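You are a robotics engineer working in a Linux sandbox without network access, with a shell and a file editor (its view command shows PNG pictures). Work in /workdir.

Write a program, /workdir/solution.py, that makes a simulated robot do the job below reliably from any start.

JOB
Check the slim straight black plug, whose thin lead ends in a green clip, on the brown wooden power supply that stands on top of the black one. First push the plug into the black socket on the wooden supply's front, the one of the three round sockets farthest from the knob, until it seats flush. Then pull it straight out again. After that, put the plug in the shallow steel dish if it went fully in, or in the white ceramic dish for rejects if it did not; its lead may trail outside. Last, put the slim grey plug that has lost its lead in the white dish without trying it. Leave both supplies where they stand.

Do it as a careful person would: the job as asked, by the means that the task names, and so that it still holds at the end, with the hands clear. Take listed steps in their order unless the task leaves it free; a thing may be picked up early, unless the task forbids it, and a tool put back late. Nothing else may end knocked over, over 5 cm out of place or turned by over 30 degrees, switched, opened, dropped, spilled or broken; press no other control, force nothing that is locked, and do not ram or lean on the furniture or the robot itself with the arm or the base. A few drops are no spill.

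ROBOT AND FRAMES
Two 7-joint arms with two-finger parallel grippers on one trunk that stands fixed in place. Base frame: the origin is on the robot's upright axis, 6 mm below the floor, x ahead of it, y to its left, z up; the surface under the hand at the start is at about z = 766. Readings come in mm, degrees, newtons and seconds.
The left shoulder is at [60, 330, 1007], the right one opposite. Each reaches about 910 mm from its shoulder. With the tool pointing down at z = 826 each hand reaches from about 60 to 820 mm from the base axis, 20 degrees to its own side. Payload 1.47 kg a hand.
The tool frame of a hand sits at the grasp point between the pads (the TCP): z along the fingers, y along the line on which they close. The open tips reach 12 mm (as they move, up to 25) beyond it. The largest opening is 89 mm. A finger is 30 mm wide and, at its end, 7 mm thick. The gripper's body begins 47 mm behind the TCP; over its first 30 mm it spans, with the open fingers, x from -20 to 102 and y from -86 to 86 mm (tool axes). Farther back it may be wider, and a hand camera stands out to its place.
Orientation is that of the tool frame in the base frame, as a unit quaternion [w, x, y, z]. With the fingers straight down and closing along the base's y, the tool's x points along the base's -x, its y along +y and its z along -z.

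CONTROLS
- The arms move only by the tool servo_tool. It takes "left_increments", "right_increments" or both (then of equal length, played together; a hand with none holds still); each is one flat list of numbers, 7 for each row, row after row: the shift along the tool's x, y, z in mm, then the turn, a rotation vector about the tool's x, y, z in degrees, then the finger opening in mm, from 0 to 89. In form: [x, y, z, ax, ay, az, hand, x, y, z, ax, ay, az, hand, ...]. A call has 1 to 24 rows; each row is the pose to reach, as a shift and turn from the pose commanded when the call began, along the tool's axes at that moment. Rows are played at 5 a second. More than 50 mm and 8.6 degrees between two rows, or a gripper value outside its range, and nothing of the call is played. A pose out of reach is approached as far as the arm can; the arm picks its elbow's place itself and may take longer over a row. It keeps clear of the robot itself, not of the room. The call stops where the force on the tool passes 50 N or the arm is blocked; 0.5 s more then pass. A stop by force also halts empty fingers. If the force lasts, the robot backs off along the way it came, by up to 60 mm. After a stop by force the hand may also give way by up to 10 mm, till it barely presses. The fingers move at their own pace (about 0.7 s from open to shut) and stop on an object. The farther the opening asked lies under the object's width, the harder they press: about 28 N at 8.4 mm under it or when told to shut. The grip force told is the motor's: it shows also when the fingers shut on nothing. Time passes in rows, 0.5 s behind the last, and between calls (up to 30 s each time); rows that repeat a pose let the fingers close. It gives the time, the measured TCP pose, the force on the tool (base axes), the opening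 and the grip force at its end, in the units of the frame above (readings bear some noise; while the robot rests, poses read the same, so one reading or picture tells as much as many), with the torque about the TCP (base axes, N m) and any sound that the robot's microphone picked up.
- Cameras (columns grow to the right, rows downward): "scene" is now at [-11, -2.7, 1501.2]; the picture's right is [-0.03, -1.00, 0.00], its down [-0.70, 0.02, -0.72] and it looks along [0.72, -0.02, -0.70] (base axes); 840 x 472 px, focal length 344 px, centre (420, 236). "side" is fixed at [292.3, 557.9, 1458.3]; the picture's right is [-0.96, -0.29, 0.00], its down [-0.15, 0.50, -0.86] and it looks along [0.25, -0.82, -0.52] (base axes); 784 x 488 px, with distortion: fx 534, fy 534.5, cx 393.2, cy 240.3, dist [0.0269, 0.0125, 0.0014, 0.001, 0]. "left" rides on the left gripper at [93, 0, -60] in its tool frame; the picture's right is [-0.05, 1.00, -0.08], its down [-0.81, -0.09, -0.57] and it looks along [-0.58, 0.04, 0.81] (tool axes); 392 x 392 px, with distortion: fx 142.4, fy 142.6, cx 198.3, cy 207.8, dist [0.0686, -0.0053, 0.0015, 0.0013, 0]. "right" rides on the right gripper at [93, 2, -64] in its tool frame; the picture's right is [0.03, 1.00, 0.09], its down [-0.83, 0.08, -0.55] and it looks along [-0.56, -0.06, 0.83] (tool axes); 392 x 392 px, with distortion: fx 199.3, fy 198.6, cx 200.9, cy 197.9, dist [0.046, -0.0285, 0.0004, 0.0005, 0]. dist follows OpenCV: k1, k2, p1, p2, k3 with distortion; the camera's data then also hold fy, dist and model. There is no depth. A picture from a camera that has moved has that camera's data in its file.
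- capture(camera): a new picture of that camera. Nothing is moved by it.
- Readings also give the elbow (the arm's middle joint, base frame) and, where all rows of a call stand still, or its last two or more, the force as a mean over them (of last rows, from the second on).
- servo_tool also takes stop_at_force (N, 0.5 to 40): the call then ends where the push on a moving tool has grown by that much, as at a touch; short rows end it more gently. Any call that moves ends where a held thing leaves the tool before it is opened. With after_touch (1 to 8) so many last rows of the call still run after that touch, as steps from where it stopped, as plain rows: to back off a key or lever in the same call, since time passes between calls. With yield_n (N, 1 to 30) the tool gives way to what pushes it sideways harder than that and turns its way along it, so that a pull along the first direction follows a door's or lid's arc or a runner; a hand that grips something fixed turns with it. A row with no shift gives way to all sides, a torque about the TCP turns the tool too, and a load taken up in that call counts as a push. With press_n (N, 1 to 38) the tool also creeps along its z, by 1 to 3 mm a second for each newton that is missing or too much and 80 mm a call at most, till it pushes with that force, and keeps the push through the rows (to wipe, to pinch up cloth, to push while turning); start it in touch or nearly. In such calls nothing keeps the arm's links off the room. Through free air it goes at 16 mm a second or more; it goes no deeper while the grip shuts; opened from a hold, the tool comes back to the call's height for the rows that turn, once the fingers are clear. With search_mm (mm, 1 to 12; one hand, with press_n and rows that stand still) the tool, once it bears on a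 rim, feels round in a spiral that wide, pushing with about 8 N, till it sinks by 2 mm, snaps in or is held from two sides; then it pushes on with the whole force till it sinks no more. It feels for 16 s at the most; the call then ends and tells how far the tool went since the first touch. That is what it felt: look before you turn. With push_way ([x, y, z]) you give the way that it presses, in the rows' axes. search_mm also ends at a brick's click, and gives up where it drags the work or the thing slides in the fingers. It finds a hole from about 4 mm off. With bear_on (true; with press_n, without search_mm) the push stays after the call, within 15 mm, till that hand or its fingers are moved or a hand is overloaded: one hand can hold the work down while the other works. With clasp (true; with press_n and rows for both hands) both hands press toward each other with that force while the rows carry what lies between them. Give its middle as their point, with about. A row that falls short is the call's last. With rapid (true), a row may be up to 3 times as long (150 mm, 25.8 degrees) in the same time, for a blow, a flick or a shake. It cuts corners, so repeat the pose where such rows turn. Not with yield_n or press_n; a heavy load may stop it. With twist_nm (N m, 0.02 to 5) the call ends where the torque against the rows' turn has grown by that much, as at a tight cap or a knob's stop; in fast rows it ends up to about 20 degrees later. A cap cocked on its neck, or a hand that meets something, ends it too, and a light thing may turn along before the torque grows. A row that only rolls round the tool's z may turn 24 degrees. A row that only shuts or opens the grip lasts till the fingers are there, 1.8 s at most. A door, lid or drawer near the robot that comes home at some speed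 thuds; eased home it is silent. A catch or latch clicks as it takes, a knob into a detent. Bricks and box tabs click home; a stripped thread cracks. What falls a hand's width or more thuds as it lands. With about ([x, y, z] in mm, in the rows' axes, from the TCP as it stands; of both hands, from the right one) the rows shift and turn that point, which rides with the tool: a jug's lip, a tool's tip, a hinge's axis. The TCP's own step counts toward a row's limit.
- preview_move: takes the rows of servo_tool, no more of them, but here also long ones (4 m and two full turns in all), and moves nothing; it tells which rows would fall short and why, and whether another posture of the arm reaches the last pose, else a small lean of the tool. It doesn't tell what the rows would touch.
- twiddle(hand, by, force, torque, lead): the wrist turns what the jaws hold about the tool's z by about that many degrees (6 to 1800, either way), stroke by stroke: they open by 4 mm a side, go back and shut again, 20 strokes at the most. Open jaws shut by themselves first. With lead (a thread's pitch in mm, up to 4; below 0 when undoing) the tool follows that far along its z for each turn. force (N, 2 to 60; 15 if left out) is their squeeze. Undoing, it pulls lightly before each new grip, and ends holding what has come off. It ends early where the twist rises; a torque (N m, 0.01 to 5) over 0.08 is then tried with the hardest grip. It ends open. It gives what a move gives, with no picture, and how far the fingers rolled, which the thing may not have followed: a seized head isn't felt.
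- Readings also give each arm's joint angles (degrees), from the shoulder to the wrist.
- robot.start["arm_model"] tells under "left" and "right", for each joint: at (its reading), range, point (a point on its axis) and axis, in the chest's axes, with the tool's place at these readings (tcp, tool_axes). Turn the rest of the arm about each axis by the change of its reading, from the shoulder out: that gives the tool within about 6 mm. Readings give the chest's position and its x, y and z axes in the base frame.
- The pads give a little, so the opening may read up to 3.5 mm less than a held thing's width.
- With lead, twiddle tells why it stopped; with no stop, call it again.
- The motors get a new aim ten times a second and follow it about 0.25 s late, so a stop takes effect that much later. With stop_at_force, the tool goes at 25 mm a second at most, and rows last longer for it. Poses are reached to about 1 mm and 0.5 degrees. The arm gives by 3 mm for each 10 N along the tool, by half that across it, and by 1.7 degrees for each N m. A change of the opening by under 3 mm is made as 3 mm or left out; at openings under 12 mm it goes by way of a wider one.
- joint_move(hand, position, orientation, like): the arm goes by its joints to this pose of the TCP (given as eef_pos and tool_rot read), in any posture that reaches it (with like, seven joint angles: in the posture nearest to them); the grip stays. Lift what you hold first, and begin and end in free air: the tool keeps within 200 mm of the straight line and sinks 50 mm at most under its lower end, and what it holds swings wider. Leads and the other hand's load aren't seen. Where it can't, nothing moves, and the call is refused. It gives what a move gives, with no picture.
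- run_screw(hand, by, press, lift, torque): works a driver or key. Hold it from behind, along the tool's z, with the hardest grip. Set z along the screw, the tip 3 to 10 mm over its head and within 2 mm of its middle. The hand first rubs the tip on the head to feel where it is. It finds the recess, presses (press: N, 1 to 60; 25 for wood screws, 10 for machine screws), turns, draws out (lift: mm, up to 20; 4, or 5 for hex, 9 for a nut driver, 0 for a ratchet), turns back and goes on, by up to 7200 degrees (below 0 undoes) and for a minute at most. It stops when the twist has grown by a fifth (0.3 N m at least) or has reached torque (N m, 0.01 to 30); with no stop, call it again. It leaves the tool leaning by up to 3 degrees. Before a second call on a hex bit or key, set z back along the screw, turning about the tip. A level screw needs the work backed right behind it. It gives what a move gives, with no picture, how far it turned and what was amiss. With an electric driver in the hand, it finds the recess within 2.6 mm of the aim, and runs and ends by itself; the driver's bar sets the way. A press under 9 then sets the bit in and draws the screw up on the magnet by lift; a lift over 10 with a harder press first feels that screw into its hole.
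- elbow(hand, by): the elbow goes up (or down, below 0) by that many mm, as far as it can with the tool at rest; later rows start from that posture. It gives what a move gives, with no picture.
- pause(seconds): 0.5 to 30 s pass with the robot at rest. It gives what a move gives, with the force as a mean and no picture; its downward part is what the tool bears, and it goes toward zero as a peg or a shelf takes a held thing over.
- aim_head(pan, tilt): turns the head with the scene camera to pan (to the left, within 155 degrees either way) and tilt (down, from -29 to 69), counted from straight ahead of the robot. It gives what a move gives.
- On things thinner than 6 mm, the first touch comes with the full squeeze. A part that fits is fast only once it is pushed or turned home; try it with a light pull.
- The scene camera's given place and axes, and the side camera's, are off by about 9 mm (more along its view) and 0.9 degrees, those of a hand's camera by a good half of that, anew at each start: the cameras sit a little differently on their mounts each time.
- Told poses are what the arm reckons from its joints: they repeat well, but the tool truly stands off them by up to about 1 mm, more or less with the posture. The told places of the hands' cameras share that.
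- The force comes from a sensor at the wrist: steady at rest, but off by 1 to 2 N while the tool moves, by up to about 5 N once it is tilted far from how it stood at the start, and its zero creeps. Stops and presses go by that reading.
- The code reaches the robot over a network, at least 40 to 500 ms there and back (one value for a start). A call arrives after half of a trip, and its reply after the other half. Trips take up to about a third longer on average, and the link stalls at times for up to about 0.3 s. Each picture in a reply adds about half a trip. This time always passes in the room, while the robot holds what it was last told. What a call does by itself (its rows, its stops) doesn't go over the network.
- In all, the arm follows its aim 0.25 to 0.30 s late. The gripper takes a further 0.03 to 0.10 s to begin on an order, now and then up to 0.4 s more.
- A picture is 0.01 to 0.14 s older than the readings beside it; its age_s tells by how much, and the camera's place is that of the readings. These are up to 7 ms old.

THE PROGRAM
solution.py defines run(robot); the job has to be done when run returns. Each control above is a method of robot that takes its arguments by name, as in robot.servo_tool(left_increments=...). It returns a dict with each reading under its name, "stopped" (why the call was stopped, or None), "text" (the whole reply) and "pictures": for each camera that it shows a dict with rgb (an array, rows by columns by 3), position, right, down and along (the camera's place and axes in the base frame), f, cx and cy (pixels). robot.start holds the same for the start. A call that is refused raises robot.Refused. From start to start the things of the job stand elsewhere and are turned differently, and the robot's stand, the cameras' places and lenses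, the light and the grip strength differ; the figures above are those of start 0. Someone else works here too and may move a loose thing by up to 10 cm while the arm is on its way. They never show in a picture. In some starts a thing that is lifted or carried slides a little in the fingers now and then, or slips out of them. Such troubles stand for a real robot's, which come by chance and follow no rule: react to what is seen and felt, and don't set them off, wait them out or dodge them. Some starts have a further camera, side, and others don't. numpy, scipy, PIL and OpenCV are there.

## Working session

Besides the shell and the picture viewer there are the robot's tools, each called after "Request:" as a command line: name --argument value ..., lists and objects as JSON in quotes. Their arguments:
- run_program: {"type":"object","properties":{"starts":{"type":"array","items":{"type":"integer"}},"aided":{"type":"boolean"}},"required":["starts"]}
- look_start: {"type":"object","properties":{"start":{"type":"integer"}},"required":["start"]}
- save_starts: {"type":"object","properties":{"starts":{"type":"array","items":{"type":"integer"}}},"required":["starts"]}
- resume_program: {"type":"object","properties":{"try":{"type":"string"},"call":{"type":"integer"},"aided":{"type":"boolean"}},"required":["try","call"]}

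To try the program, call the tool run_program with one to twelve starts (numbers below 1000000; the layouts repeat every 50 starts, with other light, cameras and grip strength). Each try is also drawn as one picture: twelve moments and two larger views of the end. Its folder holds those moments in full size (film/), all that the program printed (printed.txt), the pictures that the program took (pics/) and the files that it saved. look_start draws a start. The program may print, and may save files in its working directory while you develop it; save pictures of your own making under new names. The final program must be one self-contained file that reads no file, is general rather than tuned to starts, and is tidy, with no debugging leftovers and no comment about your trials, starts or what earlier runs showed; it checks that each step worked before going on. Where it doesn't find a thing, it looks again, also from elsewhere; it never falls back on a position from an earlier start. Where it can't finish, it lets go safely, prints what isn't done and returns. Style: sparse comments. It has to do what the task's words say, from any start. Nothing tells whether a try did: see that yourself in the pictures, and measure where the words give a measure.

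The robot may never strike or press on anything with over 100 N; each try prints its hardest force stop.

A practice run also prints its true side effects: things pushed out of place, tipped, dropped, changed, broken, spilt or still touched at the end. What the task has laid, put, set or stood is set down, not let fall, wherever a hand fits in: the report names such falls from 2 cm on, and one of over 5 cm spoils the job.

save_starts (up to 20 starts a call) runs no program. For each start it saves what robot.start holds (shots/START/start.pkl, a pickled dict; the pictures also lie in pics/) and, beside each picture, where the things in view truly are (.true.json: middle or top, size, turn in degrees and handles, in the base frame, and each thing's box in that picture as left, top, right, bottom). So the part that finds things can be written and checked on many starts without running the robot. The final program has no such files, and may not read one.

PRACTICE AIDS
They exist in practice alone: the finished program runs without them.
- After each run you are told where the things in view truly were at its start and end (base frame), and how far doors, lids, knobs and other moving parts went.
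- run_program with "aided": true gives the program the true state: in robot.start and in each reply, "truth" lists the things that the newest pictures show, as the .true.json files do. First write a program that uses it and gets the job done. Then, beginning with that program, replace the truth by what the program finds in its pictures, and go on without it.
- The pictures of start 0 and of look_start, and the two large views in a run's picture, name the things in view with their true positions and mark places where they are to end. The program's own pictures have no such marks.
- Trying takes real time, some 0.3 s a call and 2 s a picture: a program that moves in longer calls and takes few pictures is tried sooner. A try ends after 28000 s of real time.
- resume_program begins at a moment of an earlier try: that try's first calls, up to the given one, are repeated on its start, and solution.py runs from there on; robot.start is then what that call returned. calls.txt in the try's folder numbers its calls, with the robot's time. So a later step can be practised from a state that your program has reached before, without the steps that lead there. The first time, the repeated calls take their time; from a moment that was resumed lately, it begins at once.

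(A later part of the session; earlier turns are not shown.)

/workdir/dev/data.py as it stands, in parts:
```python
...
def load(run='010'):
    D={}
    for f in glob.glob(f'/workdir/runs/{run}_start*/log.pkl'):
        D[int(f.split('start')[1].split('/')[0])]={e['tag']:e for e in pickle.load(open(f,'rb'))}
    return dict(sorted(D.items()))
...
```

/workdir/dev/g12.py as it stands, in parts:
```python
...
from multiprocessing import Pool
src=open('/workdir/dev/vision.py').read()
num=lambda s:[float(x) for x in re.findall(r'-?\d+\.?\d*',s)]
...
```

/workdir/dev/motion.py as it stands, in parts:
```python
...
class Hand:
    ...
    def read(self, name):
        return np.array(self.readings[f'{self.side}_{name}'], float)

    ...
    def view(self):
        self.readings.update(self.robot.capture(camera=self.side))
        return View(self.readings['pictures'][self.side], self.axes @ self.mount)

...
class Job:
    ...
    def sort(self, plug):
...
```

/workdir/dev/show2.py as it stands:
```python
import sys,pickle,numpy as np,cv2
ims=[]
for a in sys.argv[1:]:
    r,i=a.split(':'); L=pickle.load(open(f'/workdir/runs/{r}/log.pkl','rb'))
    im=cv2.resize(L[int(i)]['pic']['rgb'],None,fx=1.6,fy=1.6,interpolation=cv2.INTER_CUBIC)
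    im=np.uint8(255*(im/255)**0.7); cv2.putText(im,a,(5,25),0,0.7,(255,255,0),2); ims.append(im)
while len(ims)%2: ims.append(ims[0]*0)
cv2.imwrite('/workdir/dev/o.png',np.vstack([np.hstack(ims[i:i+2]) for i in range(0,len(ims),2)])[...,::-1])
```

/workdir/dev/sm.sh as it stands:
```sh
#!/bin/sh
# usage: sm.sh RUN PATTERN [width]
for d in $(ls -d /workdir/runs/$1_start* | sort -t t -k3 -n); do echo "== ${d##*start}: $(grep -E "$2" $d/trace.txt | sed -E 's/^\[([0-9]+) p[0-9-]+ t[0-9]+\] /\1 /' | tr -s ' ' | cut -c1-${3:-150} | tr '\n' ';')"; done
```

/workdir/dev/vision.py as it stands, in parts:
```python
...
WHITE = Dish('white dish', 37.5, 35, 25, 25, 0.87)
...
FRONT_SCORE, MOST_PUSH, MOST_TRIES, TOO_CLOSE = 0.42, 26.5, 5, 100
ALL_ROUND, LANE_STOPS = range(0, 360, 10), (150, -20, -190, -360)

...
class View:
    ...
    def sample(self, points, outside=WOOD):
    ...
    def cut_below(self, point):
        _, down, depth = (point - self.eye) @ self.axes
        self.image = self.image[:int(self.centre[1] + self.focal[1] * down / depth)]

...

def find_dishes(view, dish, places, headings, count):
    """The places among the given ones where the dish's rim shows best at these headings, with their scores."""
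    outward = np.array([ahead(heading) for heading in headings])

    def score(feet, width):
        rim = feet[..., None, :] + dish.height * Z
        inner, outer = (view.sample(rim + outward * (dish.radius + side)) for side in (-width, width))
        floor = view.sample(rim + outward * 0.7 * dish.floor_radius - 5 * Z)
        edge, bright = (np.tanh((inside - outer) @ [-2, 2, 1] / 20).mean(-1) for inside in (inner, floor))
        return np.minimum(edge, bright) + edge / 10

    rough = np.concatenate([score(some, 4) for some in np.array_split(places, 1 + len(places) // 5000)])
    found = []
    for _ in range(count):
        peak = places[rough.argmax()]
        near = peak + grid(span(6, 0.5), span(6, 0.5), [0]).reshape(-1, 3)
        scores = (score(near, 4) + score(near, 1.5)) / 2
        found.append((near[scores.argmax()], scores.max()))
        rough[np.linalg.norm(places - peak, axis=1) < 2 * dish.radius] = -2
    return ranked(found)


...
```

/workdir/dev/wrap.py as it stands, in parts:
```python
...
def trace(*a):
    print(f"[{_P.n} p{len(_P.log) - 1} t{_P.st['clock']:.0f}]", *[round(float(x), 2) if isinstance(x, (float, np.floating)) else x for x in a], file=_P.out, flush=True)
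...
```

Request:
run_program --starts '[300,302,305,309,310,313,315,317]' --aided true

```text
start 300: the program ran to its end; ended at 351 s after 209 calls; force stops 0; side effects: none; picture: runs/041_start300/film.png
truly, at the start (base frame, mm): straight black plug middle [520.0, -89.0, 765.0], turned -2.0 degrees; wooden power supply middle [852.0, -144.0, 934.0], turned -95.0 degrees; steel parts dish middle [457.0, -226.0, 770.0], turned 175.0 degrees; straight grey plug middle [447.0, -8.0, 765.0], turned -85.0 degrees; white solvent dish middle [559.0, 32.0, 778.0], turned 177.0 degrees; thin green-clip lead middle [446.0, -241.0, 769.0]
truly, at the end (base frame, mm): straight black plug middle [520.0, -89.0, 765.0], turned -2.0 degrees; wooden power supply middle [852.0, -144.0, 934.0], turned -95.0 degrees; steel parts dish middle [457.0, -226.0, 770.0], turned 175.0 degrees; straight grey plug middle [447.0, -8.0, 765.0], turned -85.0 degrees; white solvent dish middle [559.0, 32.0, 778.0], turned 177.0 degrees; yellow test pin middle [592.0, 238.0, 765.0], turned 148.0 degrees; black crocodile clip middle [641.0, 231.0, 765.0], turned -148.0 degrees; usb test socket middle [606.0, 263.0, 765.0], turned 172.0 degrees; test pin lead middle [629.0, 139.0, 763.0]; usb test lead middle [696.0, 206.0, 771.0]; crocodile lead middle [704.0, 194.0, 762.0]; black hook lead middle [710.0, 202.0, 763.0]; red hook lead middle [717.0, 207.0, 763.0]; black hook clip middle [713.0, 332.0, 766.0], turned 125.0 degrees; lead junction block middle [709.0, 75.0, 767.0], turned 111.0 degrees; red hook clip middle [748.0, 351.0, 766.0], turned 91.0 degrees
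truly, parts that move: wooden supply switch turns from -12 (shut) to 12 (open) degrees: -12 at the start, -12 to -12 on the way, -12 at the end; wooden supply knob turns from -135 (shut) to 135 (open) degrees: -135 at the start, -135 to -135 on the way, -135 at the end; iron temperature wheel turns from -125 (shut) to 125 (open) degrees: 25 at the start, 25 to 25 on the way, 25 at the end; voltage knob turns from -135 (shut) to 135 (open) degrees: -135 at the start, -135 to -135 on the way, -135 at the end; dc supply switch turns from -12 (shut) to 12 (open) degrees: -12 at the start, -12 to -12 on the way, -12 at the end; nipper handle turns from 0 (shut) to 30 (open) degrees: 29.8 at the start, 29.8 to 29.8 on the way, 29.8 at the end; tweezer leaf turns from 0 (shut) to 3 (open) degrees: 3.2 at the start, 3.2 to 3.2 on the way, 3.2 at the end
Setback: the white dish was not found
Setback: the white dish was not found
Setback: the white dish was not found
Setback: the white dish was not found
Setback: the white dish was not found
Setback: the white dish was not found
Setback: the white dish was not found
Not done: find the plugs and the dishes; push the black plug in and pull it out; put the black plug in its dish; put the grey plug in the white dish; see that both plugs are still in their dishes.

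start 302: the program ran to its end; ended at 346 s after 196 calls; force stops 0; side effects: none; picture: runs/041_start302/film.png
truly, at the start (base frame, mm): straight black plug middle [537.0, -47.0, 762.0], turned 3.0 degrees; wooden power supply middle [870.0, -74.0, 931.0], turned -87.0 degrees; steel parts dish middle [362.0, -39.0, 767.0], turned -66.0 degrees; straight grey plug middle [462.0, 45.0, 761.0], turned -73.0 degrees; white solvent dish middle [403.0, 129.0, 774.0], turned -11.0 degrees
truly, at the end (base frame, mm): straight black plug middle [361.0, -41.0, 766.0], turned 11.0 degrees; wooden power supply middle [870.0, -74.0, 931.0], turned -87.0 degrees; steel parts dish middle [362.0, -39.0, 767.0], turned -66.0 degrees; straight grey plug middle [407.0, 128.0, 765.0], turned -180.0 degrees; white solvent dish middle [403.0, 129.0, 774.0], turned -11.0 degrees; thin green-clip lead middle [476.0, -114.0, 762.0]; test pin lead middle [628.0, 189.0, 759.0]; yellow test pin middle [583.0, 284.0, 761.0], turned 152.0 degrees; flux tub middle [672.0, -66.0, 774.0], turned -115.0 degrees; usb test socket middle [594.0, 311.0, 761.0], turned 176.0 degrees; lead junction block middle [713.0, 132.0, 763.0], turned 115.0 degrees; black crocodile clip middle [632.0, 282.0, 761.0], turned -143.0 degrees; black supply lead middle [731.0, 48.0, 761.0]; green test clip middle [458.0, -263.0, 762.0], turned -139.0 degrees; red supply lead middle [735.0, 24.0, 762.0]; usb test lead middle [689.0, 261.0, 768.0]
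truly, parts that move: wooden supply switch turns from -12 (shut) to 12 (open) degrees: -12 at the start, -12 to -12 on the way, -12 at the end; wooden supply knob turns from -135 (shut) to 135 (open) degrees: -135 at the start, -135 to -135 on the way, -135 at the end; iron temperature wheel turns from -125 (shut) to 125 (open) degrees: 25 at the start, 25 to 25 on the way, 25 at the end; voltage knob turns from -135 (shut) to 135 (open) degrees: -135 at the start, -135 to -135 on the way, -135 at the end; dc supply switch turns from -12 (shut) to 12 (open) degrees: -12 at the start, -12 to -12 on the way, -12 at the end; nipper handle turns from 0 (shut) to 30 (open) degrees: 29.8 at the start, 29.8 to 29.8 on the way, 29.8 at the end
The black plug went fully in.
Setback: the grey plug left the fingers
Setback: the grey plug is no longer seen where it was
Done.

start 305: the program ran to its end; ended at 533 s after 281 calls; force stops 0; side effects: none; picture: runs/041_start305/film.png
truly, at the start (base frame, mm): straight black plug middle [470.0, -16.0, 773.0], turned 0.0 degrees; wooden power supply middle [801.0, -64.0, 942.0], turned -91.0 degrees; steel parts dish middle [348.0, -89.0, 778.0], turned 79.0 degrees; straight grey plug middle [421.0, 66.0, 772.0], turned -106.0 degrees; white solvent dish middle [266.0, 44.0, 786.0], turned -16.0 degrees
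truly, at the end (base frame, mm): straight black plug middle [342.0, -93.0, 777.0], turned -159.0 degrees; wooden power supply middle [801.0, -63.0, 942.0], turned -91.0 degrees; steel parts dish middle [348.0, -89.0, 778.0], turned 79.0 degrees; straight grey plug middle [264.0, 45.0, 777.0], turned 23.0 degrees; white solvent dish middle [266.0, 44.0, 786.0], turned -16.0 degrees; thin green-clip lead middle [416.0, -181.0, 776.0]; green test clip middle [380.0, -226.0, 773.0], turned -143.0 degrees; flux tub middle [592.0, -47.0, 785.0], turned -130.0 degrees; iron temperature wheel middle [623.0, -115.0, 787.0], turned to 25.0 degrees (shut -125.0, open 125.0); test pin lead middle [574.0, 214.0, 770.0]; wooden supply switch middle [709.0, -103.0, 957.0], turned to -12.0 degrees (shut -12.0, open 12.0); wooden supply knob middle [707.0, -105.0, 929.0], turned to -135.0 degrees (shut -135.0, open 135.0); red supply lead middle [672.0, 43.0, 773.0]; black supply lead middle [669.0, 66.0, 772.0]; soldering iron middle [683.0, -117.0, 781.0], turned 0.0 degrees
truly, parts that move: wooden supply switch turns from -12 (shut) to 12 (open) degrees: -12 at the start, -12 to -12 on the way, -12 at the end; wooden supply knob turns from -135 (shut) to 135 (open) degrees: -135 at the start, -135 to -135 on the way, -135 at the end; iron temperature wheel turns from -125 (shut) to 125 (open) degrees: 25 at the start, 25 to 25 on the way, 25 at the end; voltage knob turns from -135 (shut) to 135 (open) degrees: -135 at the start, -135 to -135 on the way, -135 at the end; dc supply switch turns from -12 (shut) to 12 (open) degrees: -12 at the start, -12 to -12 on the way, -12 at the end; tweezer leaf turns from 0 (shut) to 3 (open) degrees: 3.2 at the start, 3.2 to 3.2 on the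 way, 3.2 at the end; nipper handle turns from 0 (shut) to 30 (open) degrees: 29.8 at the start, 29.8 to 29.8 on the way, 29.8 at the end; pump plunger slides from 0 (shut) to 40 (open) mm: -0 at the start, -0 to -0 on the way, -0 at the end
Setback: the black plug left the fingers
Setback: something is in the way beside the black plug
Setback: the black plug is no longer seen where it was
The black plug went fully in.
Done.

start 309: the program ran to its end; ended at 367 s after 217 calls; force stops 0; side effects: none; picture: runs/041_start309/film.png
truly, at the start (base frame, mm): straight black plug middle [474.0, -41.0, 767.0], turned -2.0 degrees; wooden power supply middle [807.0, -100.0, 936.0], turned -95.0 degrees; steel parts dish middle [327.0, -139.0, 772.0], turned -128.0 degrees; straight grey plug middle [426.0, 52.0, 766.0], turned -105.0 degrees; white solvent dish middle [328.0, 60.0, 779.0], turned -66.0 degrees
truly, at the end (base frame, mm): straight black plug middle [325.0, -143.0, 771.0], turned -164.0 degrees; wooden power supply middle [807.0, -100.0, 936.0], turned -95.0 degrees; steel parts dish middle [327.0, -139.0, 772.0], turned -128.0 degrees; straight grey plug middle [326.0, 63.0, 770.0], turned 11.0 degrees; white solvent dish middle [328.0, 60.0, 779.0], turned -66.0 degrees; flux tub middle [544.0, -14.0, 779.0], turned -63.0 degrees; thin green-clip lead middle [412.0, -209.0, 770.0]; green test clip middle [380.0, -240.0, 767.0], turned -140.0 degrees; iron temperature wheel middle [624.0, -144.0, 781.0], turned to 25.0 degrees (shut -125.0, open 125.0); test pin lead middle [585.0, 186.0, 764.0]; wooden supply switch middle [712.0, -132.0, 951.0], turned to -12.0 degrees (shut -12.0, open 12.0); wooden supply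 knob middle [710.0, -134.0, 923.0], turned to -135.0 degrees (shut -135.0, open 135.0); black supply lead middle [675.0, 36.0, 766.0]; red supply lead middle [677.0, 12.0, 767.0]; lead junction block middle [665.0, 121.0, 768.0], turned 110.0 degrees; yellow test pin middle [549.0, 285.0, 766.0], turned 147.0 degrees
truly, parts that move: wooden supply switch turns from -12 (shut) to 12 (open) degrees: -12 at the start, -12 to -12 on the way, -12 at the end; wooden supply knob turns from -135 (shut) to 135 (open) degrees: -135 at the start, -135 to -135 on the way, -135 at the end; iron temperature wheel turns from -125 (shut) to 125 (open) degrees: 25 at the start, 25 to 25 on the way, 25 at the end; voltage knob turns from -135 (shut) to 135 (open) degrees: -135 at the start, -135 to -135 on the way, -135 at the end; dc supply switch turns from -12 (shut) to 12 (open) degrees: -12 at the start, -12 to -12 on the way, -12 at the end; tweezer leaf turns from 0 (shut) to 3 (open) degrees: 3.2 at the start, 3.2 to 3.2 on the way, 3.2 at the end; nipper handle turns from 0 (shut) to 30 (open) degrees: 29.8 at the start, 29.8 to 29.8 on the way, 29.8 at the end
The black plug went fully in.
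Setback: the grey plug left the fingers
Done.

start 310: the program ran to its end; ended at 348 s after 199 calls; force stops 0; side effects: none; picture: runs/041_start310/film.png
truly, at the start (base frame, mm): straight black plug middle [508.0, -49.0, 757.0], turned -3.0 degrees; wooden power supply middle [836.0, -114.0, 926.0], turned -94.0 degrees; steel parts dish middle [396.0, -234.0, 762.0], turned 164.0 degrees; straight grey plug middle [438.0, 38.0, 757.0], turned -91.0 degrees; white solvent dish middle [298.0, 135.0, 770.0], turned -98.0 degrees
truly, at the end (base frame, mm): straight black plug middle [393.0, -228.0, 761.0], turned 1.0 degrees; wooden power supply middle [836.0, -114.0, 926.0], turned -94.0 degrees; steel parts dish middle [396.0, -233.0, 762.0], turned 164.0 degrees; straight grey plug middle [297.0, 136.0, 761.0], turned 17.0 degrees; white solvent dish middle [298.0, 135.0, 770.0], turned -98.0 degrees; green test clip middle [377.0, -188.0, 758.0], turned -152.0 degrees; test pin lead middle [624.0, 175.0, 755.0]; thin green-clip lead middle [455.0, -230.0, 761.0]; flux tub middle [611.0, -91.0, 769.0], turned -130.0 degrees; yellow test pin middle [591.0, 274.0, 757.0], turned 146.0 degrees; usb test socket middle [605.0, 300.0, 757.0], turned 170.0 degrees; black crocodile clip middle [639.0, 267.0, 757.0], turned -149.0 degrees; lead junction block middle [703.0, 108.0, 759.0], turned 109.0 degrees
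truly, parts that move: wooden supply switch turns from -12 (shut) to 12 (open) degrees: -12 at the start, -12 to -12 on the way, -12 at the end; wooden supply knob turns from -135 (shut) to 135 (open) degrees: -135 at the start, -135 to -135 on the way, -135 at the end; iron temperature wheel turns from -125 (shut) to 125 (open) degrees: 25 at the start, 25 to 25 on the way, 25 at the end; voltage knob turns from -135 (shut) to 135 (open) degrees: -135 at the start, -135 to -135 on the way, -135 at the end; dc supply switch turns from -12 (shut) to 12 (open) degrees: -12 at the start, -12 to -12 on the way, -12 at the end; tweezer leaf turns from 0 (shut) to 3 (open) degrees: 3.2 at the start, 3.2 to 3.2 on the way, 3.2 at the end; nipper handle turns from 0 (shut) to 30 (open) degrees: 29.8 at the start, 29.8 to 29.8 on the way, 29.8 at the end
The black plug went fully in.
Setback: the black plug left the fingers
Done.

start 313: the program ran to its end; ended at 582 s after 287 calls; force stops 0; side effects: none; picture: runs/041_start313/film.png
truly, at the start (base frame, mm): straight black plug middle [498.0, -69.0, 774.0], turned 0.0 degrees; wooden power supply middle [832.0, -117.0, 943.0], turned -93.0 degrees; steel parts dish middle [342.0, -37.0, 779.0], turned -116.0 degrees; straight grey plug middle [433.0, 28.0, 774.0], turned -81.0 degrees; white solvent dish middle [448.0, 116.0, 787.0], turned 169.0 degrees; thin green-clip lead middle [416.0, -214.0, 771.0]
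truly, at the end (base frame, mm): straight black plug middle [340.0, -35.0, 778.0], turned 13.0 degrees; wooden power supply middle [832.0, -117.0, 943.0], turned -93.0 degrees; steel parts dish middle [342.0, -38.0, 779.0], turned -116.0 degrees; straight grey plug middle [449.0, 119.0, 778.0], turned 1.0 degrees; white solvent dish middle [450.0, 118.0, 787.0], turned 168.0 degrees; thin green-clip lead middle [448.0, -123.0, 775.0]; test pin lead middle [602.0, 161.0, 771.0]; flux tub middle [638.0, -51.0, 786.0], turned -95.0 degrees; yellow test pin middle [563.0, 259.0, 773.0], turned 149.0 degrees; lead junction block middle [684.0, 99.0, 776.0], turned 112.0 degrees; black supply lead middle [696.0, 14.0, 774.0]; red supply lead middle [699.0, -9.0, 775.0]; black crocodile clip middle [611.0, 254.0, 774.0], turned -146.0 degrees; usb test socket middle [576.0, 285.0, 773.0], turned 173.0 degrees; usb test lead middle [667.0, 230.0, 780.0]; crocodile lead middle [676.0, 218.0, 771.0]
truly, parts that move: wooden supply knob turns from -135 (shut) to 135 (open) degrees: -135 at the start, -135 to -135 on the way, -135 at the end; voltage knob turns from -135 (shut) to 135 (open) degrees: -135 at the start, -135 to -135 on the way, -135 at the end; wooden supply switch turns from -12 (shut) to 12 (open) degrees: -12 at the start, -12 to -12 on the way, -12 at the end; iron temperature wheel turns from -125 (shut) to 125 (open) degrees: 25 at the start, 25 to 25 on the way, 25 at the end; dc supply switch turns from -12 (shut) to 12 (open) degrees: -12 at the start, -12 to -12 on the way, -12 at the end; nipper handle turns from 0 (shut) to 30 (open) degrees: 29.8 at the start, 29.8 to 29.8 on the way, 29.8 at the end; tweezer leaf turns from 0 (shut) to 3 (open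) degrees: 3.2 at the start, 3.2 to 3.2 on the way, 3.2 at the end; multimeter dial turns from -150 (shut) to 150 (open) degrees: -60 at the start, -60 to -60 on the way, -60 at the end
The black plug went fully in.
Setback: the black plug left the fingers
Setback: the fingers missed the black plug
Setback: the grey plug is no longer seen where it was
Setback: the grey plug lay against the white dish
Done.

start 315: the program ran to its end; ended at 711 s after 318 calls; force stops 0; side effects: none; picture: runs/041_start315/film.png
truly, at the start (base frame, mm): straight black plug middle [536.0, -33.0, 773.0], turned 3.0 degrees; wooden power supply middle [872.0, -62.0, 943.0], turned -90.0 degrees; steel parts dish middle [451.0, -169.0, 779.0], turned -29.0 degrees; straight grey plug middle [462.0, 46.0, 773.0], turned -107.0 degrees; white solvent dish middle [329.0, -50.0, 786.0], turned -25.0 degrees
truly, at the end (base frame, mm): straight black plug middle [561.0, -26.0, 773.0], turned -24.0 degrees; wooden power supply middle [871.0, -62.0, 943.0], turned -90.0 degrees; steel parts dish middle [451.0, -169.0, 779.0], turned -29.0 degrees; straight grey plug middle [462.0, 46.0, 773.0], turned -107.0 degrees; white solvent dish middle [329.0, -50.0, 786.0], turned -25.0 degrees; flux tub middle [605.0, 0.0, 785.0], turned -48.0 degrees; wooden supply switch middle [781.0, -103.0, 958.0], turned to -12.0 degrees (shut -12.0, open 12.0); thin green-clip lead middle [576.0, -122.0, 770.0]; wooden supply knob middle [779.0, -105.0, 930.0], turned to -135.0 degrees (shut -135.0, open 135.0); iron temperature wheel middle [694.0, -123.0, 787.0], turned to 25.0 degrees (shut -125.0, open 125.0); voltage knob middle [778.0, -90.0, 820.0], turned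 to -135.0 degrees (shut -135.0, open 135.0); red supply lead middle [734.0, 37.0, 774.0]; black supply lead middle [729.0, 60.0, 773.0]; angled black plug middle [773.0, -28.0, 782.0], turned -87.0 degrees; soldering iron middle [754.0, -121.0, 781.0], turned 3.0 degrees; angled red plug middle [775.0, -58.0, 782.0], turned -87.0 degrees
truly, parts that move: wooden supply switch turns from -12 (shut) to 12 (open) degrees: -12 at the start, -12 to -12 on the way, -12 at the end; wooden supply knob turns from -135 (shut) to 135 (open) degrees: -135 at the start, -135 to -135 on the way, -135 at the end; iron temperature wheel turns from -125 (shut) to 125 (open) degrees: 25 at the start, 25 to 25 on the way, 25 at the end; voltage knob turns from -135 (shut) to 135 (open) degrees: -135 at the start, -135 to -135 on the way, -135 at the end; dc supply switch turns from -12 (shut) to 12 (open) degrees: -12 at the start, -12 to -12 on the way, -12 at the end; nipper handle turns from 0 (shut) to 30 (open) degrees: 29.8 at the start, 29.8 to 29.8 on the way, 29.8 at the end; tweezer leaf turns from 0 (shut) to 3 (open) degrees: 3.2 at the start, 3.2 to 3.2 on the way, 3.2 at the end
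The black plug went fully in.
Setback: the black plug left the fingers
Setback: the black plug is no longer seen where it was
Setback: something is in the way beside the black plug
Setback: the black plug is no longer seen where it was
Setback: something is in the way beside the black plug
Setback: the black plug is no longer seen where it was
Setback: something is in the way beside the black plug
Not done: put the black plug in its dish; put the grey plug in the white dish; see that both plugs are still in their dishes.

start 317: the program ran to its end; ended at 309 s after 177 calls; force stops 0; side effects: none; picture: runs/041_start317/film.png
truly, at the start (base frame, mm): straight black plug middle [547.0, -80.0, 766.0], turned -1.0 degrees; wooden power supply middle [877.0, -129.0, 935.0], turned -91.0 degrees; steel parts dish middle [453.0, -124.0, 771.0], turned -27.0 degrees; straight grey plug middle [496.0, 5.0, 766.0], turned -87.0 degrees; white solvent dish middle [383.0, 31.0, 779.0], turned 111.0 degrees
truly, at the end (base frame, mm): straight black plug middle [449.0, -127.0, 771.0], turned 10.0 degrees; wooden power supply middle [877.0, -129.0, 935.0], turned -91.0 degrees; steel parts dish middle [453.0, -124.0, 771.0], turned -27.0 degrees; straight grey plug middle [383.0, 30.0, 770.0], turned 1.0 degrees; white solvent dish middle [383.0, 31.0, 779.0], turned 111.0 degrees; thin green-clip lead middle [527.0, -179.0, 766.0]; green test clip middle [452.0, -289.0, 767.0], turned -143.0 degrees; flux tub middle [672.0, -58.0, 778.0], turned -80.0 degrees; test pin lead middle [652.0, 149.0, 763.0]; iron temperature wheel middle [699.0, -179.0, 780.0], turned to 25.0 degrees (shut -125.0, open 125.0); black supply lead middle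 [746.0, 1.0, 766.0]; red supply lead middle [749.0, -22.0, 767.0]; yellow test pin middle [614.0, 247.0, 765.0], turned 148.0 degrees; wooden supply switch middle [785.0, -168.0, 950.0], turned to -12.0 degrees (shut -12.0, open 12.0); wooden supply knob middle [783.0, -170.0, 922.0], turned to -135.0 degrees (shut -135.0, open 135.0); lead junction block middle [734.0, 87.0, 768.0], turned 111.0 degrees
truly, parts that move: wooden supply switch turns from -12 (shut) to 12 (open) degrees: -12 at the start, -12 to -12 on the way, -12 at the end; wooden supply knob turns from -135 (shut) to 135 (open) degrees: -135 at the start, -135 to -135 on the way, -135 at the end; voltage knob turns from -135 (shut) to 135 (open) degrees: -135 at the start, -135 to -135 on the way, -135 at the end; iron temperature wheel turns from -125 (shut) to 125 (open) degrees: 25 at the start, 25 to 25 on the way, 25 at the end; dc supply switch turns from -12 (shut) to 12 (open) degrees: -12 at the start, -12 to -12 on the way, -12 at the end; nipper handle turns from 0 (shut) to 30 (open) degrees: 29.8 at the start, 29.8 to 29.8 on the way, 29.8 at the end; tweezer leaf turns from 0 (shut) to 3 (open) degrees: 3.2 at the start, 3.2 to 3.2 on the way, 3.2 at the end
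Setback: the black plug left the fingers
The black plug went fully in.
Done.
```

```bash
cd /workdir && dev/sm.sh 041 "INJECT|pinch|SETBACK|Error|change|TRUTH dropped" 80
```

```text
== 300: 43 SETBACK the white dish was not found;70 SETBACK the white dish was not found;98 SETBACK the white dish was not found;125 SETBACK the white dish was not found;153 SETBACK the white dish was not found;180 SETBACK the white dish was not found;208 SETBACK the white dish was not found;
== 302: 129 INJECT 5;132 TRUTH dropped grey [409.0, 70.0, 761.0] -8.0 90 in tool [-40.91 5.33 98.46] ;134 SETBACK the grey plug left the fingers;147 SETBACK the grey plug is no longer seen where it was;
== 305: 58 INJECT 1;62 TRUTH dropped black [626.0, 11.0, 773.0] -86.0 91 in tool [-105.89 91.3 104.4;69 SETBACK the black plug left the fingers;87 change black plug [647.52 13.05 772.38 4.36] 0.89;95 SETBACK something is in the way beside the black plug;115 change black plug [647.25 14.8 772.38 4.9 ] 0.92;121 SETBACK the black plug is no longer seen where it was;141 change black plug [647.92 12.86 772.38 4.12] 0.9;
== 309: 164 INJECT 5;167 TRUTH dropped grey [339.0, -2.0, 766.0] 7.0 90 in tool [-42.8 -0.46 98.09] f;169 SETBACK the grey plug left the fingers;
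== 310: 99 INJECT 3;102 TRUTH dropped black [558.0, -67.0, 757.0] -28.0 93 in tool [-21.51 4.5 186.6;104 SETBACK the black plug left the fingers;128 change black plug [572.25 -25.82 756.4 74.96] 0.66;
== 313: 114 INJECT 3;117 TRUTH dropped black [549.0, -65.0, 774.0] -34.0 92 in tool [-20.25 -5.26 186;119 SETBACK the black plug left the fingers;143 change black plug [ 565.57 -186.42 773.15 203.74] 0.68;154 SETBACK the fingers missed the black plug;178 change black plug [558.69 -45.89 773.15 58.27] 0.66;214 SETBACK the grey plug is no longer seen where it was;234 change grey plug [421.07 97.44 772.95 7.83] 0.9;241 pinch [16.24 6.92 1.65] 7.9 [-0.5 0.4 -0.5];243 SETBACK the grey plug lay against the white dish;
== 315: 124 INJECT 3;127 TRUTH dropped black [562.0, -26.0, 773.0] -24.0 92 in tool [-33.88 -26.79 18;129 SETBACK the black plug left the fingers;153 change black plug [566.83 -2.94 772.51 67.46] 0.71;159 SETBACK the black plug is no longer seen where it was;183 change black plug [566.31 -3.11 772.51 67.45] 0.74;191 SETBACK something is in the way beside the black plug;216 change black plug [566.68 -7.39 772.51 67.88] 0.71;222 SETBACK the black plug is no longer seen where it was;246 change black plug [566.7 -3.14 772.51 67.64] 0.72;254 SETBACK something is in the way beside the black plug;279 change black plug [566.3 -7.95 772.51 68.42] 0.68;285 SETBACK the black plug is no longer seen where it was;309 change black plug [566.03 -2.45 772.51 68.06] 0.73;317 SETBACK something is in the way beside the black plug;
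== 317: 51 INJECT 0;54 TRUTH dropped black [546.0, -79.0, 766.0] -5.0 91 in tool [-121.32 -0.81 114.;56 SETBACK the black plug left the fingers;
```

```bash
cd /workdir && grep -E "white" runs/041_start300/trace.txt | head -8 | cut -c1-150; grep -A14 -m2 "change black" runs/041_start315/trace.txt | grep -v -E "rest|unwound" | cut -c1-190; P=$(grep "close black" runs/041_start315/trace.txt | tail -1 | sed -E 's/^\[[0-9]+ p([0-9]+) .*/\1/'); python dev/show2.py 041_start300:6 041_start300:13 041_start315:$((P-1)) 041_start315:$P
```

```text
[31 p12 t55] spot white dish [ 585.95 -245.    761.47] 0.72
[33 p13 t58] locate white dish not at [ 585.95 -245.    761.47]
[33 p13 t58] spot white dish [ 589.95 -164.    761.47] 0.66
[35 p14 t61] locate white dish not at [ 589.95 -164.    761.47]
[35 p14 t61] spot white dish [634.45  21.5  761.47] 0.63
[37 p15 t63] locate white dish not at [634.45  21.5  761.47]
[37 p15 t63] spot white dish [611.95 317.5  761.47] 0.61
[39 p16 t66] locate white dish not at [611.95 317.5  761.47]
[153 p34 t302] change black plug [566.83  -2.94 772.51  67.46] 0.71
[155 p35 t332] locate black plug [565.87  -7.95 772.51  69.  ] 0.46
[155 p35 t332] grasps {(69.00263947700482, 0): 0, (69.00263947700482, 20): 0, (69.00263947700482, 40): 0}
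[159 p36 t338] close black plug [1.48 6.17 0.   4.57] 0.41
[159 p36 t338] SETBACK the black plug is no longer seen where it was
[164 p37 t346] locate steel dish [ 449.16 -169.    768.11] 1.1
[166 p38 t348] in dish black plug steel dish 0.4
[169 p39 t351] locate black plug not at [558.34 -27.56 772.51]
[183 p46 t374] change black plug [566.31  -3.11 772.51  67.45] 0.74
[185 p47 t402] locate black plug [565.84  -7.42 772.51  68.77] 0.53
[185 p47 t402] grasps {(68.76863726889344, 0): 0, (68.76863726889344, 20): 0, (68.76863726889344, 40): 0}
[189 p48 t408] close black plug [1.82 6.41 0.   3.73] 0.43
[191 p48 t412] touch [ 0.17  0.19 33.39]
[191 p48 t412] SETBACK something is in the way beside the black plug
[197 p49 t420] locate steel dish [ 449.16 -168.5   768.11] 1.1
[199 p50 t422] in dish black plug steel dish 0.4
[202 p51 t426] locate black plug not at [558.23 -26.99 772.51]
[216 p58 t448] change black plug [566.68  -7.39 772.51  67.88] 0.71
[218 p59 t477] locate black plug [566.05  -6.69 772.51  68.68] 0.49
[218 p59 t477] grasps {(68.6756222232933, 0): 9, (68.6756222232933, 20): 6, (68.6756222232933, 40): 6}
```

View /workdir/dev/o.png

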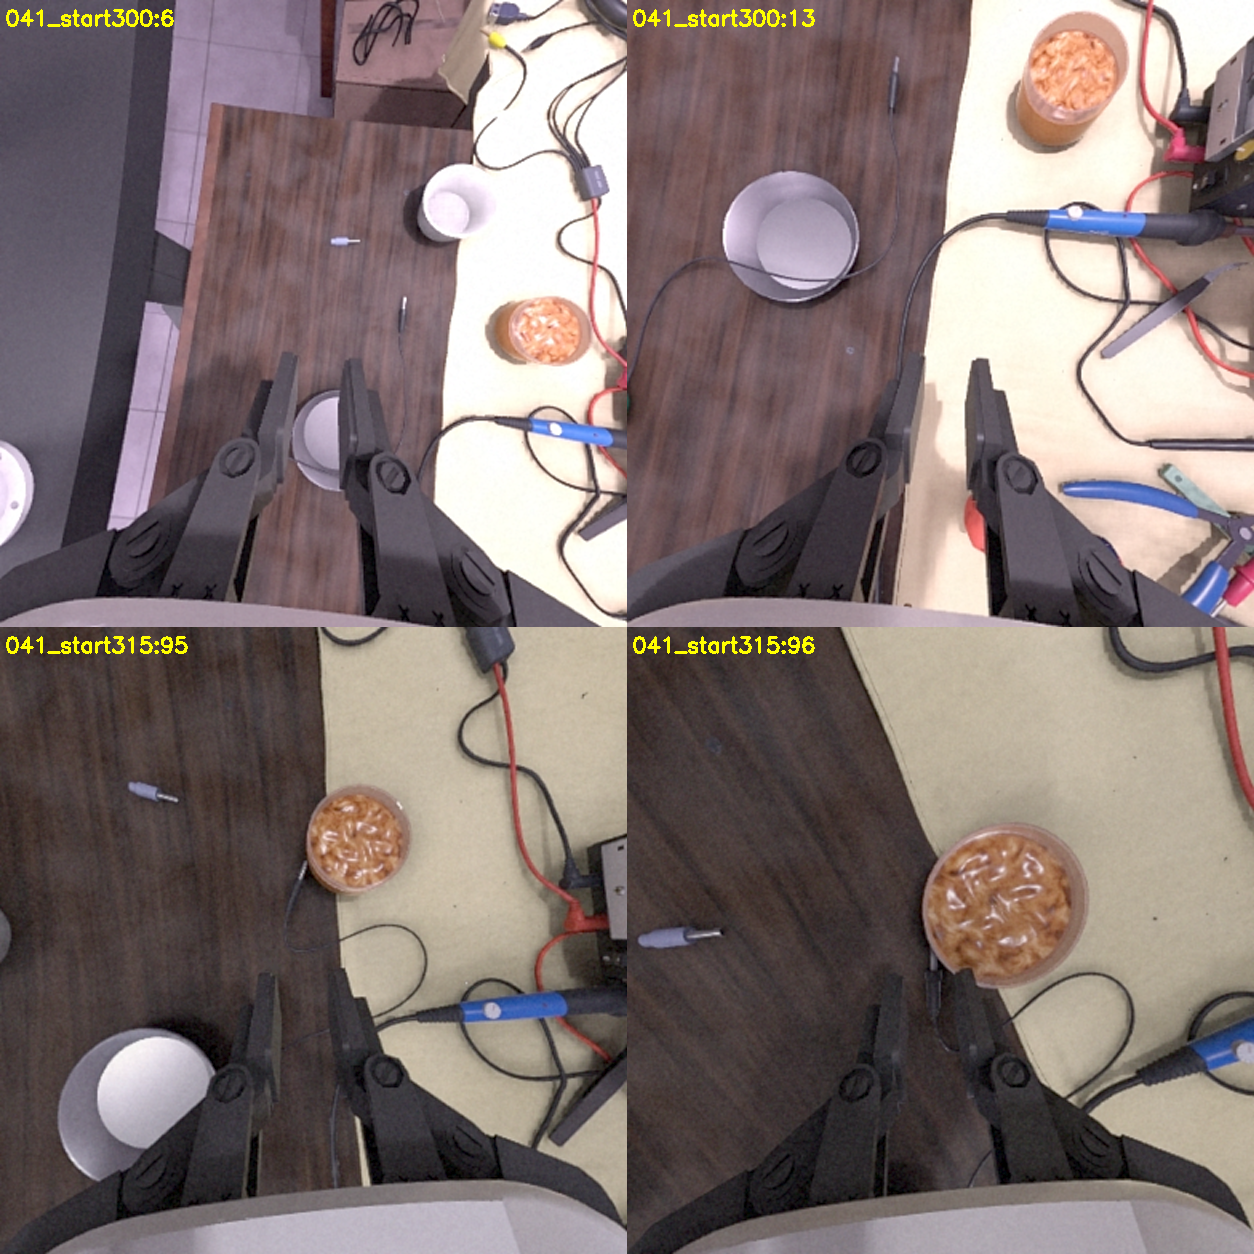

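```bash
cd /workdir && cat > dev/g13.py <<'E'
# collect sweep and close pictures with the dishes' places
import glob,re,pickle,numpy as np
num=lambda s:[float(x) for x in re.findall(r'-?\d+\.?\d*',s)]
S=[]
for d in sorted(glob.glob('/workdir/runs/0[234]*')):
    try: T=open(d+'/trace.txt').read().split('\n'); L=pickle.load(open(d+'/log.pkl','rb'))
    except Exception: continue
    g=lambda k:[l for l in T if k in l]
    if not g('locate steel dish [') or not g('] mount') or '034_start201' in d: continue
    mount=np.array(num(g('] mount')[-1].split('mount')[1])[:3])
    P={n:np.array(num(g(f'locate {n} dish [')[0].split('dish')[1])[:3]) for n in ('steel','white') if g(f'locate {n} dish [')}
    if '041_start300' in d: P['white']=np.array([559,32,P['steel'][2]])
    sw=[l for l in L if 'sweep' in l['tag']][:4]
    if len(P)<2 or len(sw)<4: continue
    near={n:L[int(num(g(f'locate {n} dish [')[0])[1])] for n in P if g(f'locate {n} dish [')}
    close={n:L[int(num(g(f'close {n}')[0])[1])] for n in P if g(f'close {n}')}
    if '041_start300' in d: near['white']=L[15]
    S.append(dict(d=d[-12:],start=int(d.split('start')[1]),mount=mount,P=P,sw=sw,near=near,close=close))
S=list({s['start']:s for s in S}.values())
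pickle.dump(S,open('/workdir/dev/dishes.pkl','wb'))
C=[]
for s in S:
    im=s['sw'][2]['pic']['rgb'][:200,330:].reshape(-1,3); C.append((*np.percentile(im,70,axis=0).astype(int).tolist(),s['start']))
C.sort(key=lambda c:sum(c[:3])); print(len(S)); print(C[:6],C[len(C)//2],C[-10:])
E
python dev/g13.py
```

```text
84
[(118, 108, 98, 205), (135, 120, 106, 54), (131, 137, 118, 104), (139, 132, 123, 200), (140, 136, 127, 262), (150, 145, 109, 206)] (202, 191, 156, 113) [(236, 219, 216, 214), (237, 229, 208, 61), (242, 231, 209, 62), (250, 236, 197, 106), (243, 246, 197, 69), (242, 248, 211, 102), (254, 253, 204, 63), (253, 254, 205, 100), (243, 253, 248, 253), (255, 254, 245, 300)]
```

```bash
cd /workdir && cat > dev/g14.py <<'E'
import sys,pickle,numpy as np
from multiprocessing import Pool
src=open('/workdir/dev/vision.py').read()
a=src.index("        inner, outer = (view.sample(rim"); b=src.index("    rough = np.concatenate")
head="        val = lambda r, z=0: view.sample(rim + outward * r + z * Z) @ W\n"
V={
'old':("np.array([[-1,0,2]]).T","""        outer = val(dish.radius + width)
        edge, bright = (np.tanh((i - outer).max(-1) / 20).mean(-1) for i in (val(dish.radius - width), val(0.7 * dish.floor_radius, -5)))
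        return np.minimum(edge, bright) + edge / 10
"""),
'two':("np.array([[-1,0,2],[-2,2,1]]).T","""        outer = np.maximum(val(dish.radius + width), val(dish.radius + width + 5))
        edge, bright = (np.tanh((i - outer).max(-1) / 20).mean(-1) for i in (val(dish.radius - width), val(0.7 * dish.floor_radius, -5)))
        return np.minimum(edge, bright) + edge / 10
"""),
'uni':("np.array([[-1,0,2],[-2,2,1]]).T","""        outer = np.maximum(val(dish.radius + width), val(dish.radius + width + 5))
        inner, floor = val(dish.radius - width), val(0.7 * dish.floor_radius, -5)
        edge, bright = (np.tanh((i - outer).max(-1).clip(0) / 20).mean(-1) for i in (inner, floor))
        both = np.concatenate([inner, floor], -2)[..., 0]
        dark = (both < 0.55 * both.max(-1, keepdims=True)).mean(-1) * (dish is WHITE)
        return np.minimum(edge, bright) + edge / 10 - dark
"""),
}
if len(sys.argv)>1: exec(open(sys.argv[1]).read())
S=pickle.load(open('/workdir/dev/dishes.pkl','rb'))
hard=[s for s in S if s['start']%50 in (0,12,1,10)]+[s for s in S if s['start']%50 not in (0,12,1,10)][::5]
jobs=[(i,g) for i in range(len(hard)) for g in (0,1)]
def one(job):
    import cv2; cv2.setNumThreads(1)
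    s=hard[job[0]]; P=s['P']; out=[]
    gain=1 if not job[1] else 262/np.percentile(s['sw'][2]['pic']['rgb'][:200,330:,2],70)
    for w,body in V.values():
        ns={}; exec(src[:a]+f"        W = np.float32({w})\n"+head+body+"\n"+src[b:],ns)
        Vw=lambda l: ns['View'](dict(l['pic'],rgb=np.clip(l['pic']['rgb']*float(gain),0,255)),l['R'][1]@s['mount'])
        n,D='white',ns['WHITE']; f=[]
        def fd(v,c,r,h,k):
            pl=np.r_[c[:2],P[n][2]]+ns['grid'](ns['span'](r,3),ns['span'](r,3),[0]).reshape(-1,3)
            pl=pl[(np.linalg.norm(pl-P['steel'],axis=1)>49.5)&(pl[:,1]>c[1]-70)]
            return ns['find_dishes'](v,D,pl,h,k)
        for l in s['sw']:
            v=Vw(l); p,R=l['R']; v.cut_below(p+R@ns['CORNERS'][0]*1.15)
            f+=fd(v,p+[0,130,0],220,ns['ALL_ROUND'],4)
        t=max([x for p,x in f if np.linalg.norm(p-P[n])<15]+[0]); bp,bs=max(((p,x) for p,x in f if np.linalg.norm(p-P[n])>=40),key=lambda q:q[1])
        p,x=fd(Vw(s['near'][n]),P[n],20,ns['ALL_ROUND'],1)[0]; c=1
        if n in s['close']: c=fd(Vw(s['close'][n]),P[n],6,np.clip(90+(380-P[n][0])/5,90,120)+ns['span'](100,10),1)[0][1]
        out.append([t,t-bs,-bs,x,-np.linalg.norm(p-P[n]),c,*bp[:2]])
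    return out
with Pool(2) as p: R=np.array(p.map(one,jobs)).reshape(len(hard),2,len(V),-1)
np.set_printoptions(precision=2,suppress=True,linewidth=200)
print(len(hard),'true margin -false near -err close | saturated')
for i,w in enumerate(V):
    print(w); print(np.sort(R[:,:,i,:6].reshape(len(hard),-1),0)[[0,1,3,len(hard)//2]])
    print(' worst false',[(hard[j]['start'],R[j,0,i,6:].round()) for j in np.argsort(R[:,0,i,2])[:5]],'weak near',[hard[j]['start'] for j in np.argsort(R[:,1,i,3])[:5]])
E
time timeout 570 python dev/g14.py
```

```text
31 true margin -false near -err close | saturated
old
[[ 0.   -0.72 -0.81  0.38 -2.69  0.43  0.   -0.64 -0.85  0.39 -4.74  0.58]
 [ 0.55 -0.21 -0.76  1.02 -0.5   0.46  0.55 -0.16 -0.79  0.59 -3.04  0.61]
 [ 0.88  0.12 -0.72  1.04 -0.    0.65  0.63 -0.05 -0.78  0.75 -1.58  0.66]
 [ 1.04  0.44 -0.62  1.1  -0.    1.    1.03  0.31 -0.67  1.09 -0.5   1.  ]]
 worst false [(210, array([ 655., -160.])), (300, array([ 586., -245.])), (119, array([279.,   7.])), (62, array([596.,  57.])), (110, array([ 660., -157.]))] weak near [62, 201, 210, 161, 250]
two
[[ 0.   -0.7  -0.8   0.32 -2.69  0.37  0.   -0.57 -0.85  0.33 -3.5   0.51]
 [ 0.54 -0.17 -0.73  1.01 -1.58  0.39  0.54 -0.1  -0.8   0.59 -2.69  0.54]
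 [ 0.87  0.19 -0.71  1.08 -0.71  0.56  0.65 -0.01 -0.75  0.74 -2.5   0.59]
 [ 1.07  0.46 -0.6   1.1  -0.    1.    1.07  0.37 -0.64  1.09 -0.5   1.  ]]
 worst false [(210, array([ 657., -159.])), (110, array([ 660., -157.])), (119, array([279.,   8.])), (212, array([289.,   1.])), (300, array([ 586., -246.]))] weak near [62, 201, 101, 250, 112]
uni
[[ 0.   -0.79 -0.79  0.41 -2.69  0.68  0.   -0.73 -0.79  0.43 -2.69  0.71]
 [ 0.74  0.06 -0.72  1.02 -1.5   0.7   0.65 -0.03 -0.76  0.74 -2.69  0.72]
 [ 0.89  0.25 -0.69  1.08 -0.71  0.71  0.72 -0.01 -0.73  0.77 -2.5   0.76]
 [ 1.07  0.49 -0.6   1.1  -0.    1.    1.07  0.42 -0.64  1.09 -0.5   1.  ]]
 worst false [(62, array([596.,  57.])), (212, array([289.,   0.])), (119, array([278.,   7.])), (259, array([567., 324.])), (300, array([ 586., -246.]))] weak near [62, 250, 201, 101, 112]
real	1m22.873s
user	1m55.277s
sys	0m44.231s
```

```bash
cd /workdir && python - <<'E'
import pickle
S=pickle.load(open('dev/dishes.pkl','rb'))
print([(s['d'],s['P']) for s in S if s['start']==62])
pickle.dump([s for s in S if s['start']!=62],open('dev/dishes.pkl','wb'))
E
grep -h "white" runs/0*_start62/trace.txt | head -12 | cut -c1-120
cat > dev/vv.py <<'E'
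del V['two']
V['nodark']=(V['uni'][0],V['uni'][1].replace('- dark','- 0*dark'))
V['dark2']=(V['uni'][0],V['uni'][1].replace('- dark','- 3*dark'))
V['dead']=(V['uni'][0],V['uni'][1].replace('(i - outer).max(-1).clip(0)','((i - outer).max(-1)-5).clip(0)').replace('- dark','- 0*dark'))
E
timeout 280 python dev/g14.py dev/vv.py; sed "s/n,D='white',ns\['WHITE'\]/n,D='steel',ns['STEEL']/; s/>49.5)/>-1)/" dev/g14.py > dev/g15.py; echo "del V['uni'], V['dark2']" >> dev/vv.py; timeout 280 python dev/g15.py dev/vv.py
```

```text
[('/022_start62', {'steel': array([371.5 , 126.5 , 759.58]), 'white': array([256.5 ,  74.5 , 759.58])})]
[23 p8 t46] spot white dish ([290.0, 39.0], 0.53) ([638.0, -214.0], 0.49) ([306.0, -90.0], 0.48)
[187 p24 t310] locate white dish [256.5   74.5  759.58] 0.37
[189 p25 t312] spot white dish ([250.0, 45.0], 0.42)
[191 p26 t313] locate white dish [277.    25.   759.58] 0.3
[199 p30 t324] spot white dish ([594.0, 52.0], 0.96) ([291.0, 38.0], 0.54) ([638.0, -214.0], 0.5) ([307.0, -94.0], 0.47)
[201 p31 t328] locate white dish [593.38  56.13 759.58] 1.02
[204 p32 t332] SETBACK the white dish is no longer where it was
[207 p33 t336] locate white dish [593.38  56.13 759.58] 1.01
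[218 p36 t353] locate white dish [593.38  56.13 759.58] 0.98
[220 p37 t355] in dish grey plug white dish 1.97
[231 p40 t372] locate white dish [593.88  56.63 759.58] 1.0
[233 p41 t373] in dish grey plug white dish 1.96
30 true margin -false near -err close | saturated
old
[[ 0.55 -0.21 -0.81  1.02 -2.69  0.43  0.55 -0.16 -0.85  0.59 -4.74  0.58]
 [ 0.59  0.03 -0.76  1.03 -0.5   0.46  0.6  -0.06 -0.79  0.74 -3.04  0.61]
 [ 0.93  0.25 -0.72  1.07 -0.    0.65  0.66 -0.02 -0.78  0.8  -1.58  0.66]
 [ 1.05  0.45 -0.61  1.1  -0.    1.    1.04  0.31 -0.67  1.09 -0.5   1.  ]]
 worst false [(210, array([ 655., -160.])), (300, array([ 586., -245.])), (119, array([279.,   7.])), (110, array([ 660., -157.])), (212, array([288.,   0.]))] weak near [201, 210, 161, 250, 101]
uni
[[ 0.74  0.06 -0.72  1.02 -2.69  0.68  0.65 -0.03 -0.79  0.74 -2.69  0.71]
 [ 0.81  0.19 -0.7   1.07 -0.71  0.7   0.66 -0.03 -0.76  0.75 -2.69  0.72]
 [ 0.97  0.34 -0.68  1.09 -0.5   0.71  0.73  0.07 -0.73  0.79 -2.5   0.76]
 [ 1.07  0.49 -0.59  1.1  -0.    1.    1.07  0.42 -0.64  1.09 -0.5   1.  ]]
 worst false [(212, array([289.,   0.])), (119, array([278.,   7.])), (259, array([567., 324.])), (300, array([ 586., -246.])), (112, array([288.,   4.]))] weak near [250, 201, 101, 112, 262]
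nodark
[[ 0.74  0.03 -0.8   1.02 -2.69  0.71  0.65 -0.03 -0.85  0.7  -3.54  0.72]
 [ 0.81  0.19 -0.76  1.07 -0.71  0.73  0.67 -0.03 -0.8   0.74 -2.69  0.72]
 [ 0.97  0.21 -0.73  1.09 -0.5   0.79  0.73  0.02 -0.79  0.79 -2.5   0.79]
 [ 1.07  0.43 -0.63  1.1  -0.    1.    1.07  0.35 -0.65  1.09 -0.5   1.  ]]
 worst false [(210, array([ 657., -159.])), (100, array([ 664., -188.])), (119, array([279.,   6.])), (110, array([ 660., -157.])), (212, array([289.,   0.]))] weak near [201, 250, 101, 112, 262]
dark2
[[ 0.74  0.07 -0.72  1.02 -2.69  0.45  0.65 -0.03 -0.79  0.74 -2.69  0.56]
 [ 0.81  0.19 -0.69  1.07 -0.71  0.54  0.66 -0.03 -0.76  0.75 -2.69  0.67]
 [ 0.97  0.34 -0.64  1.09 -0.5   0.7   0.73  0.08 -0.68  0.79 -2.5   0.72]
 [ 1.07  0.5  -0.55  1.1  -0.    1.    1.07  0.45 -0.59  1.09 -0.5   1.  ]]
 worst false [(212, array([289.,   0.])), (259, array([567., 324.])), (300, array([ 589., -244.])), (112, array([288.,   4.])), (119, array([278.,   7.]))] weak near [250, 201, 101, 112, 262]
dead
[[ 0.73  0.1  -0.72  0.99 -2.69  0.7   0.63 -0.   -0.78  0.66 -2.69  0.7 ]
 [ 0.77  0.21 -0.7   1.05 -0.71  0.72  0.65  0.02 -0.75  0.73 -2.55  0.71]
 [ 0.91  0.24 -0.67  1.08 -0.5   0.77  0.69  0.07 -0.72  0.78 -1.12  0.78]
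 [ 1.06  0.49 -0.56  1.1  -0.    1.    1.06  0.41 -0.61  1.09 -0.5   1.  ]]
 worst false [(210, array([ 657., -159.])), (100, array([ 664., -187.])), (102, array([ 275., -248.])), (119, array([279.,   6.])), (212, array([289.,  -0.]))] weak near [201, 250, 101, 262, 112]
30 true margin -false near -err close | saturated
old
[[ 0.97  0.33 -0.77  1.07 -0.5   1.    0.98  0.25 -0.82  1.03 -1.41  1.  ]
 [ 1.07  0.34 -0.75  1.08 -0.    1.    0.99  0.27 -0.81  1.06 -0.71  1.  ]
 [ 1.08  0.41 -0.67  1.08 -0.    1.    1.08  0.31 -0.7   1.08 -0.71  1.  ]
 [ 1.09  0.51 -0.59  1.1  -0.    1.1   1.1   0.47 -0.62  1.1  -0.5   1.1 ]]
 worst false [(112, array([646., 362.])), (119, array([444., 135.])), (210, array([279., 148.])), (101, array([288., 158.])), (110, array([289., 140.]))] weak near [262, 212, 201, 112, 162]
nodark
[[ 0.96  0.29 -0.76  1.03 -0.71  0.97  1.    0.2  -0.83  1.02 -0.71  0.97]
 [ 1.02  0.33 -0.74  1.04 -0.71  0.99  1.01  0.27 -0.81  1.05 -0.71  0.99]
 [ 1.07  0.35 -0.71  1.08 -0.5   1.    1.05  0.31 -0.74  1.08 -0.71  1.  ]
 [ 1.09  0.48 -0.61  1.1  -0.    1.09  1.1   0.43 -0.66  1.1  -0.5   1.1 ]]
 worst false [(119, array([444., 135.])), (112, array([646., 363.])), (201, array([573., 366.])), (210, array([278., 148.])), (110, array([289., 139.]))] weak near [112, 212, 262, 201, 162]
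dead
[[ 0.92  0.36 -0.67  1.03 -0.71  0.97  0.98  0.28 -0.76  1.02 -0.71  0.97]
 [ 0.99  0.38 -0.65  1.03 -0.71  0.97  1.01  0.32 -0.72  1.03 -0.71  0.99]
 [ 1.06  0.43 -0.65  1.07 -0.5   1.    1.03  0.34 -0.7   1.07 -0.71  1.  ]
 [ 1.09  0.53 -0.55  1.1  -0.    1.09  1.1   0.49 -0.61  1.1  -0.5   1.1 ]]
 worst false [(119, array([444., 135.])), (112, array([645., 362.])), (210, array([279., 148.])), (101, array([278., 149.])), (201, array([274., 160.]))] weak near [112, 212, 262, 201, 162]
```

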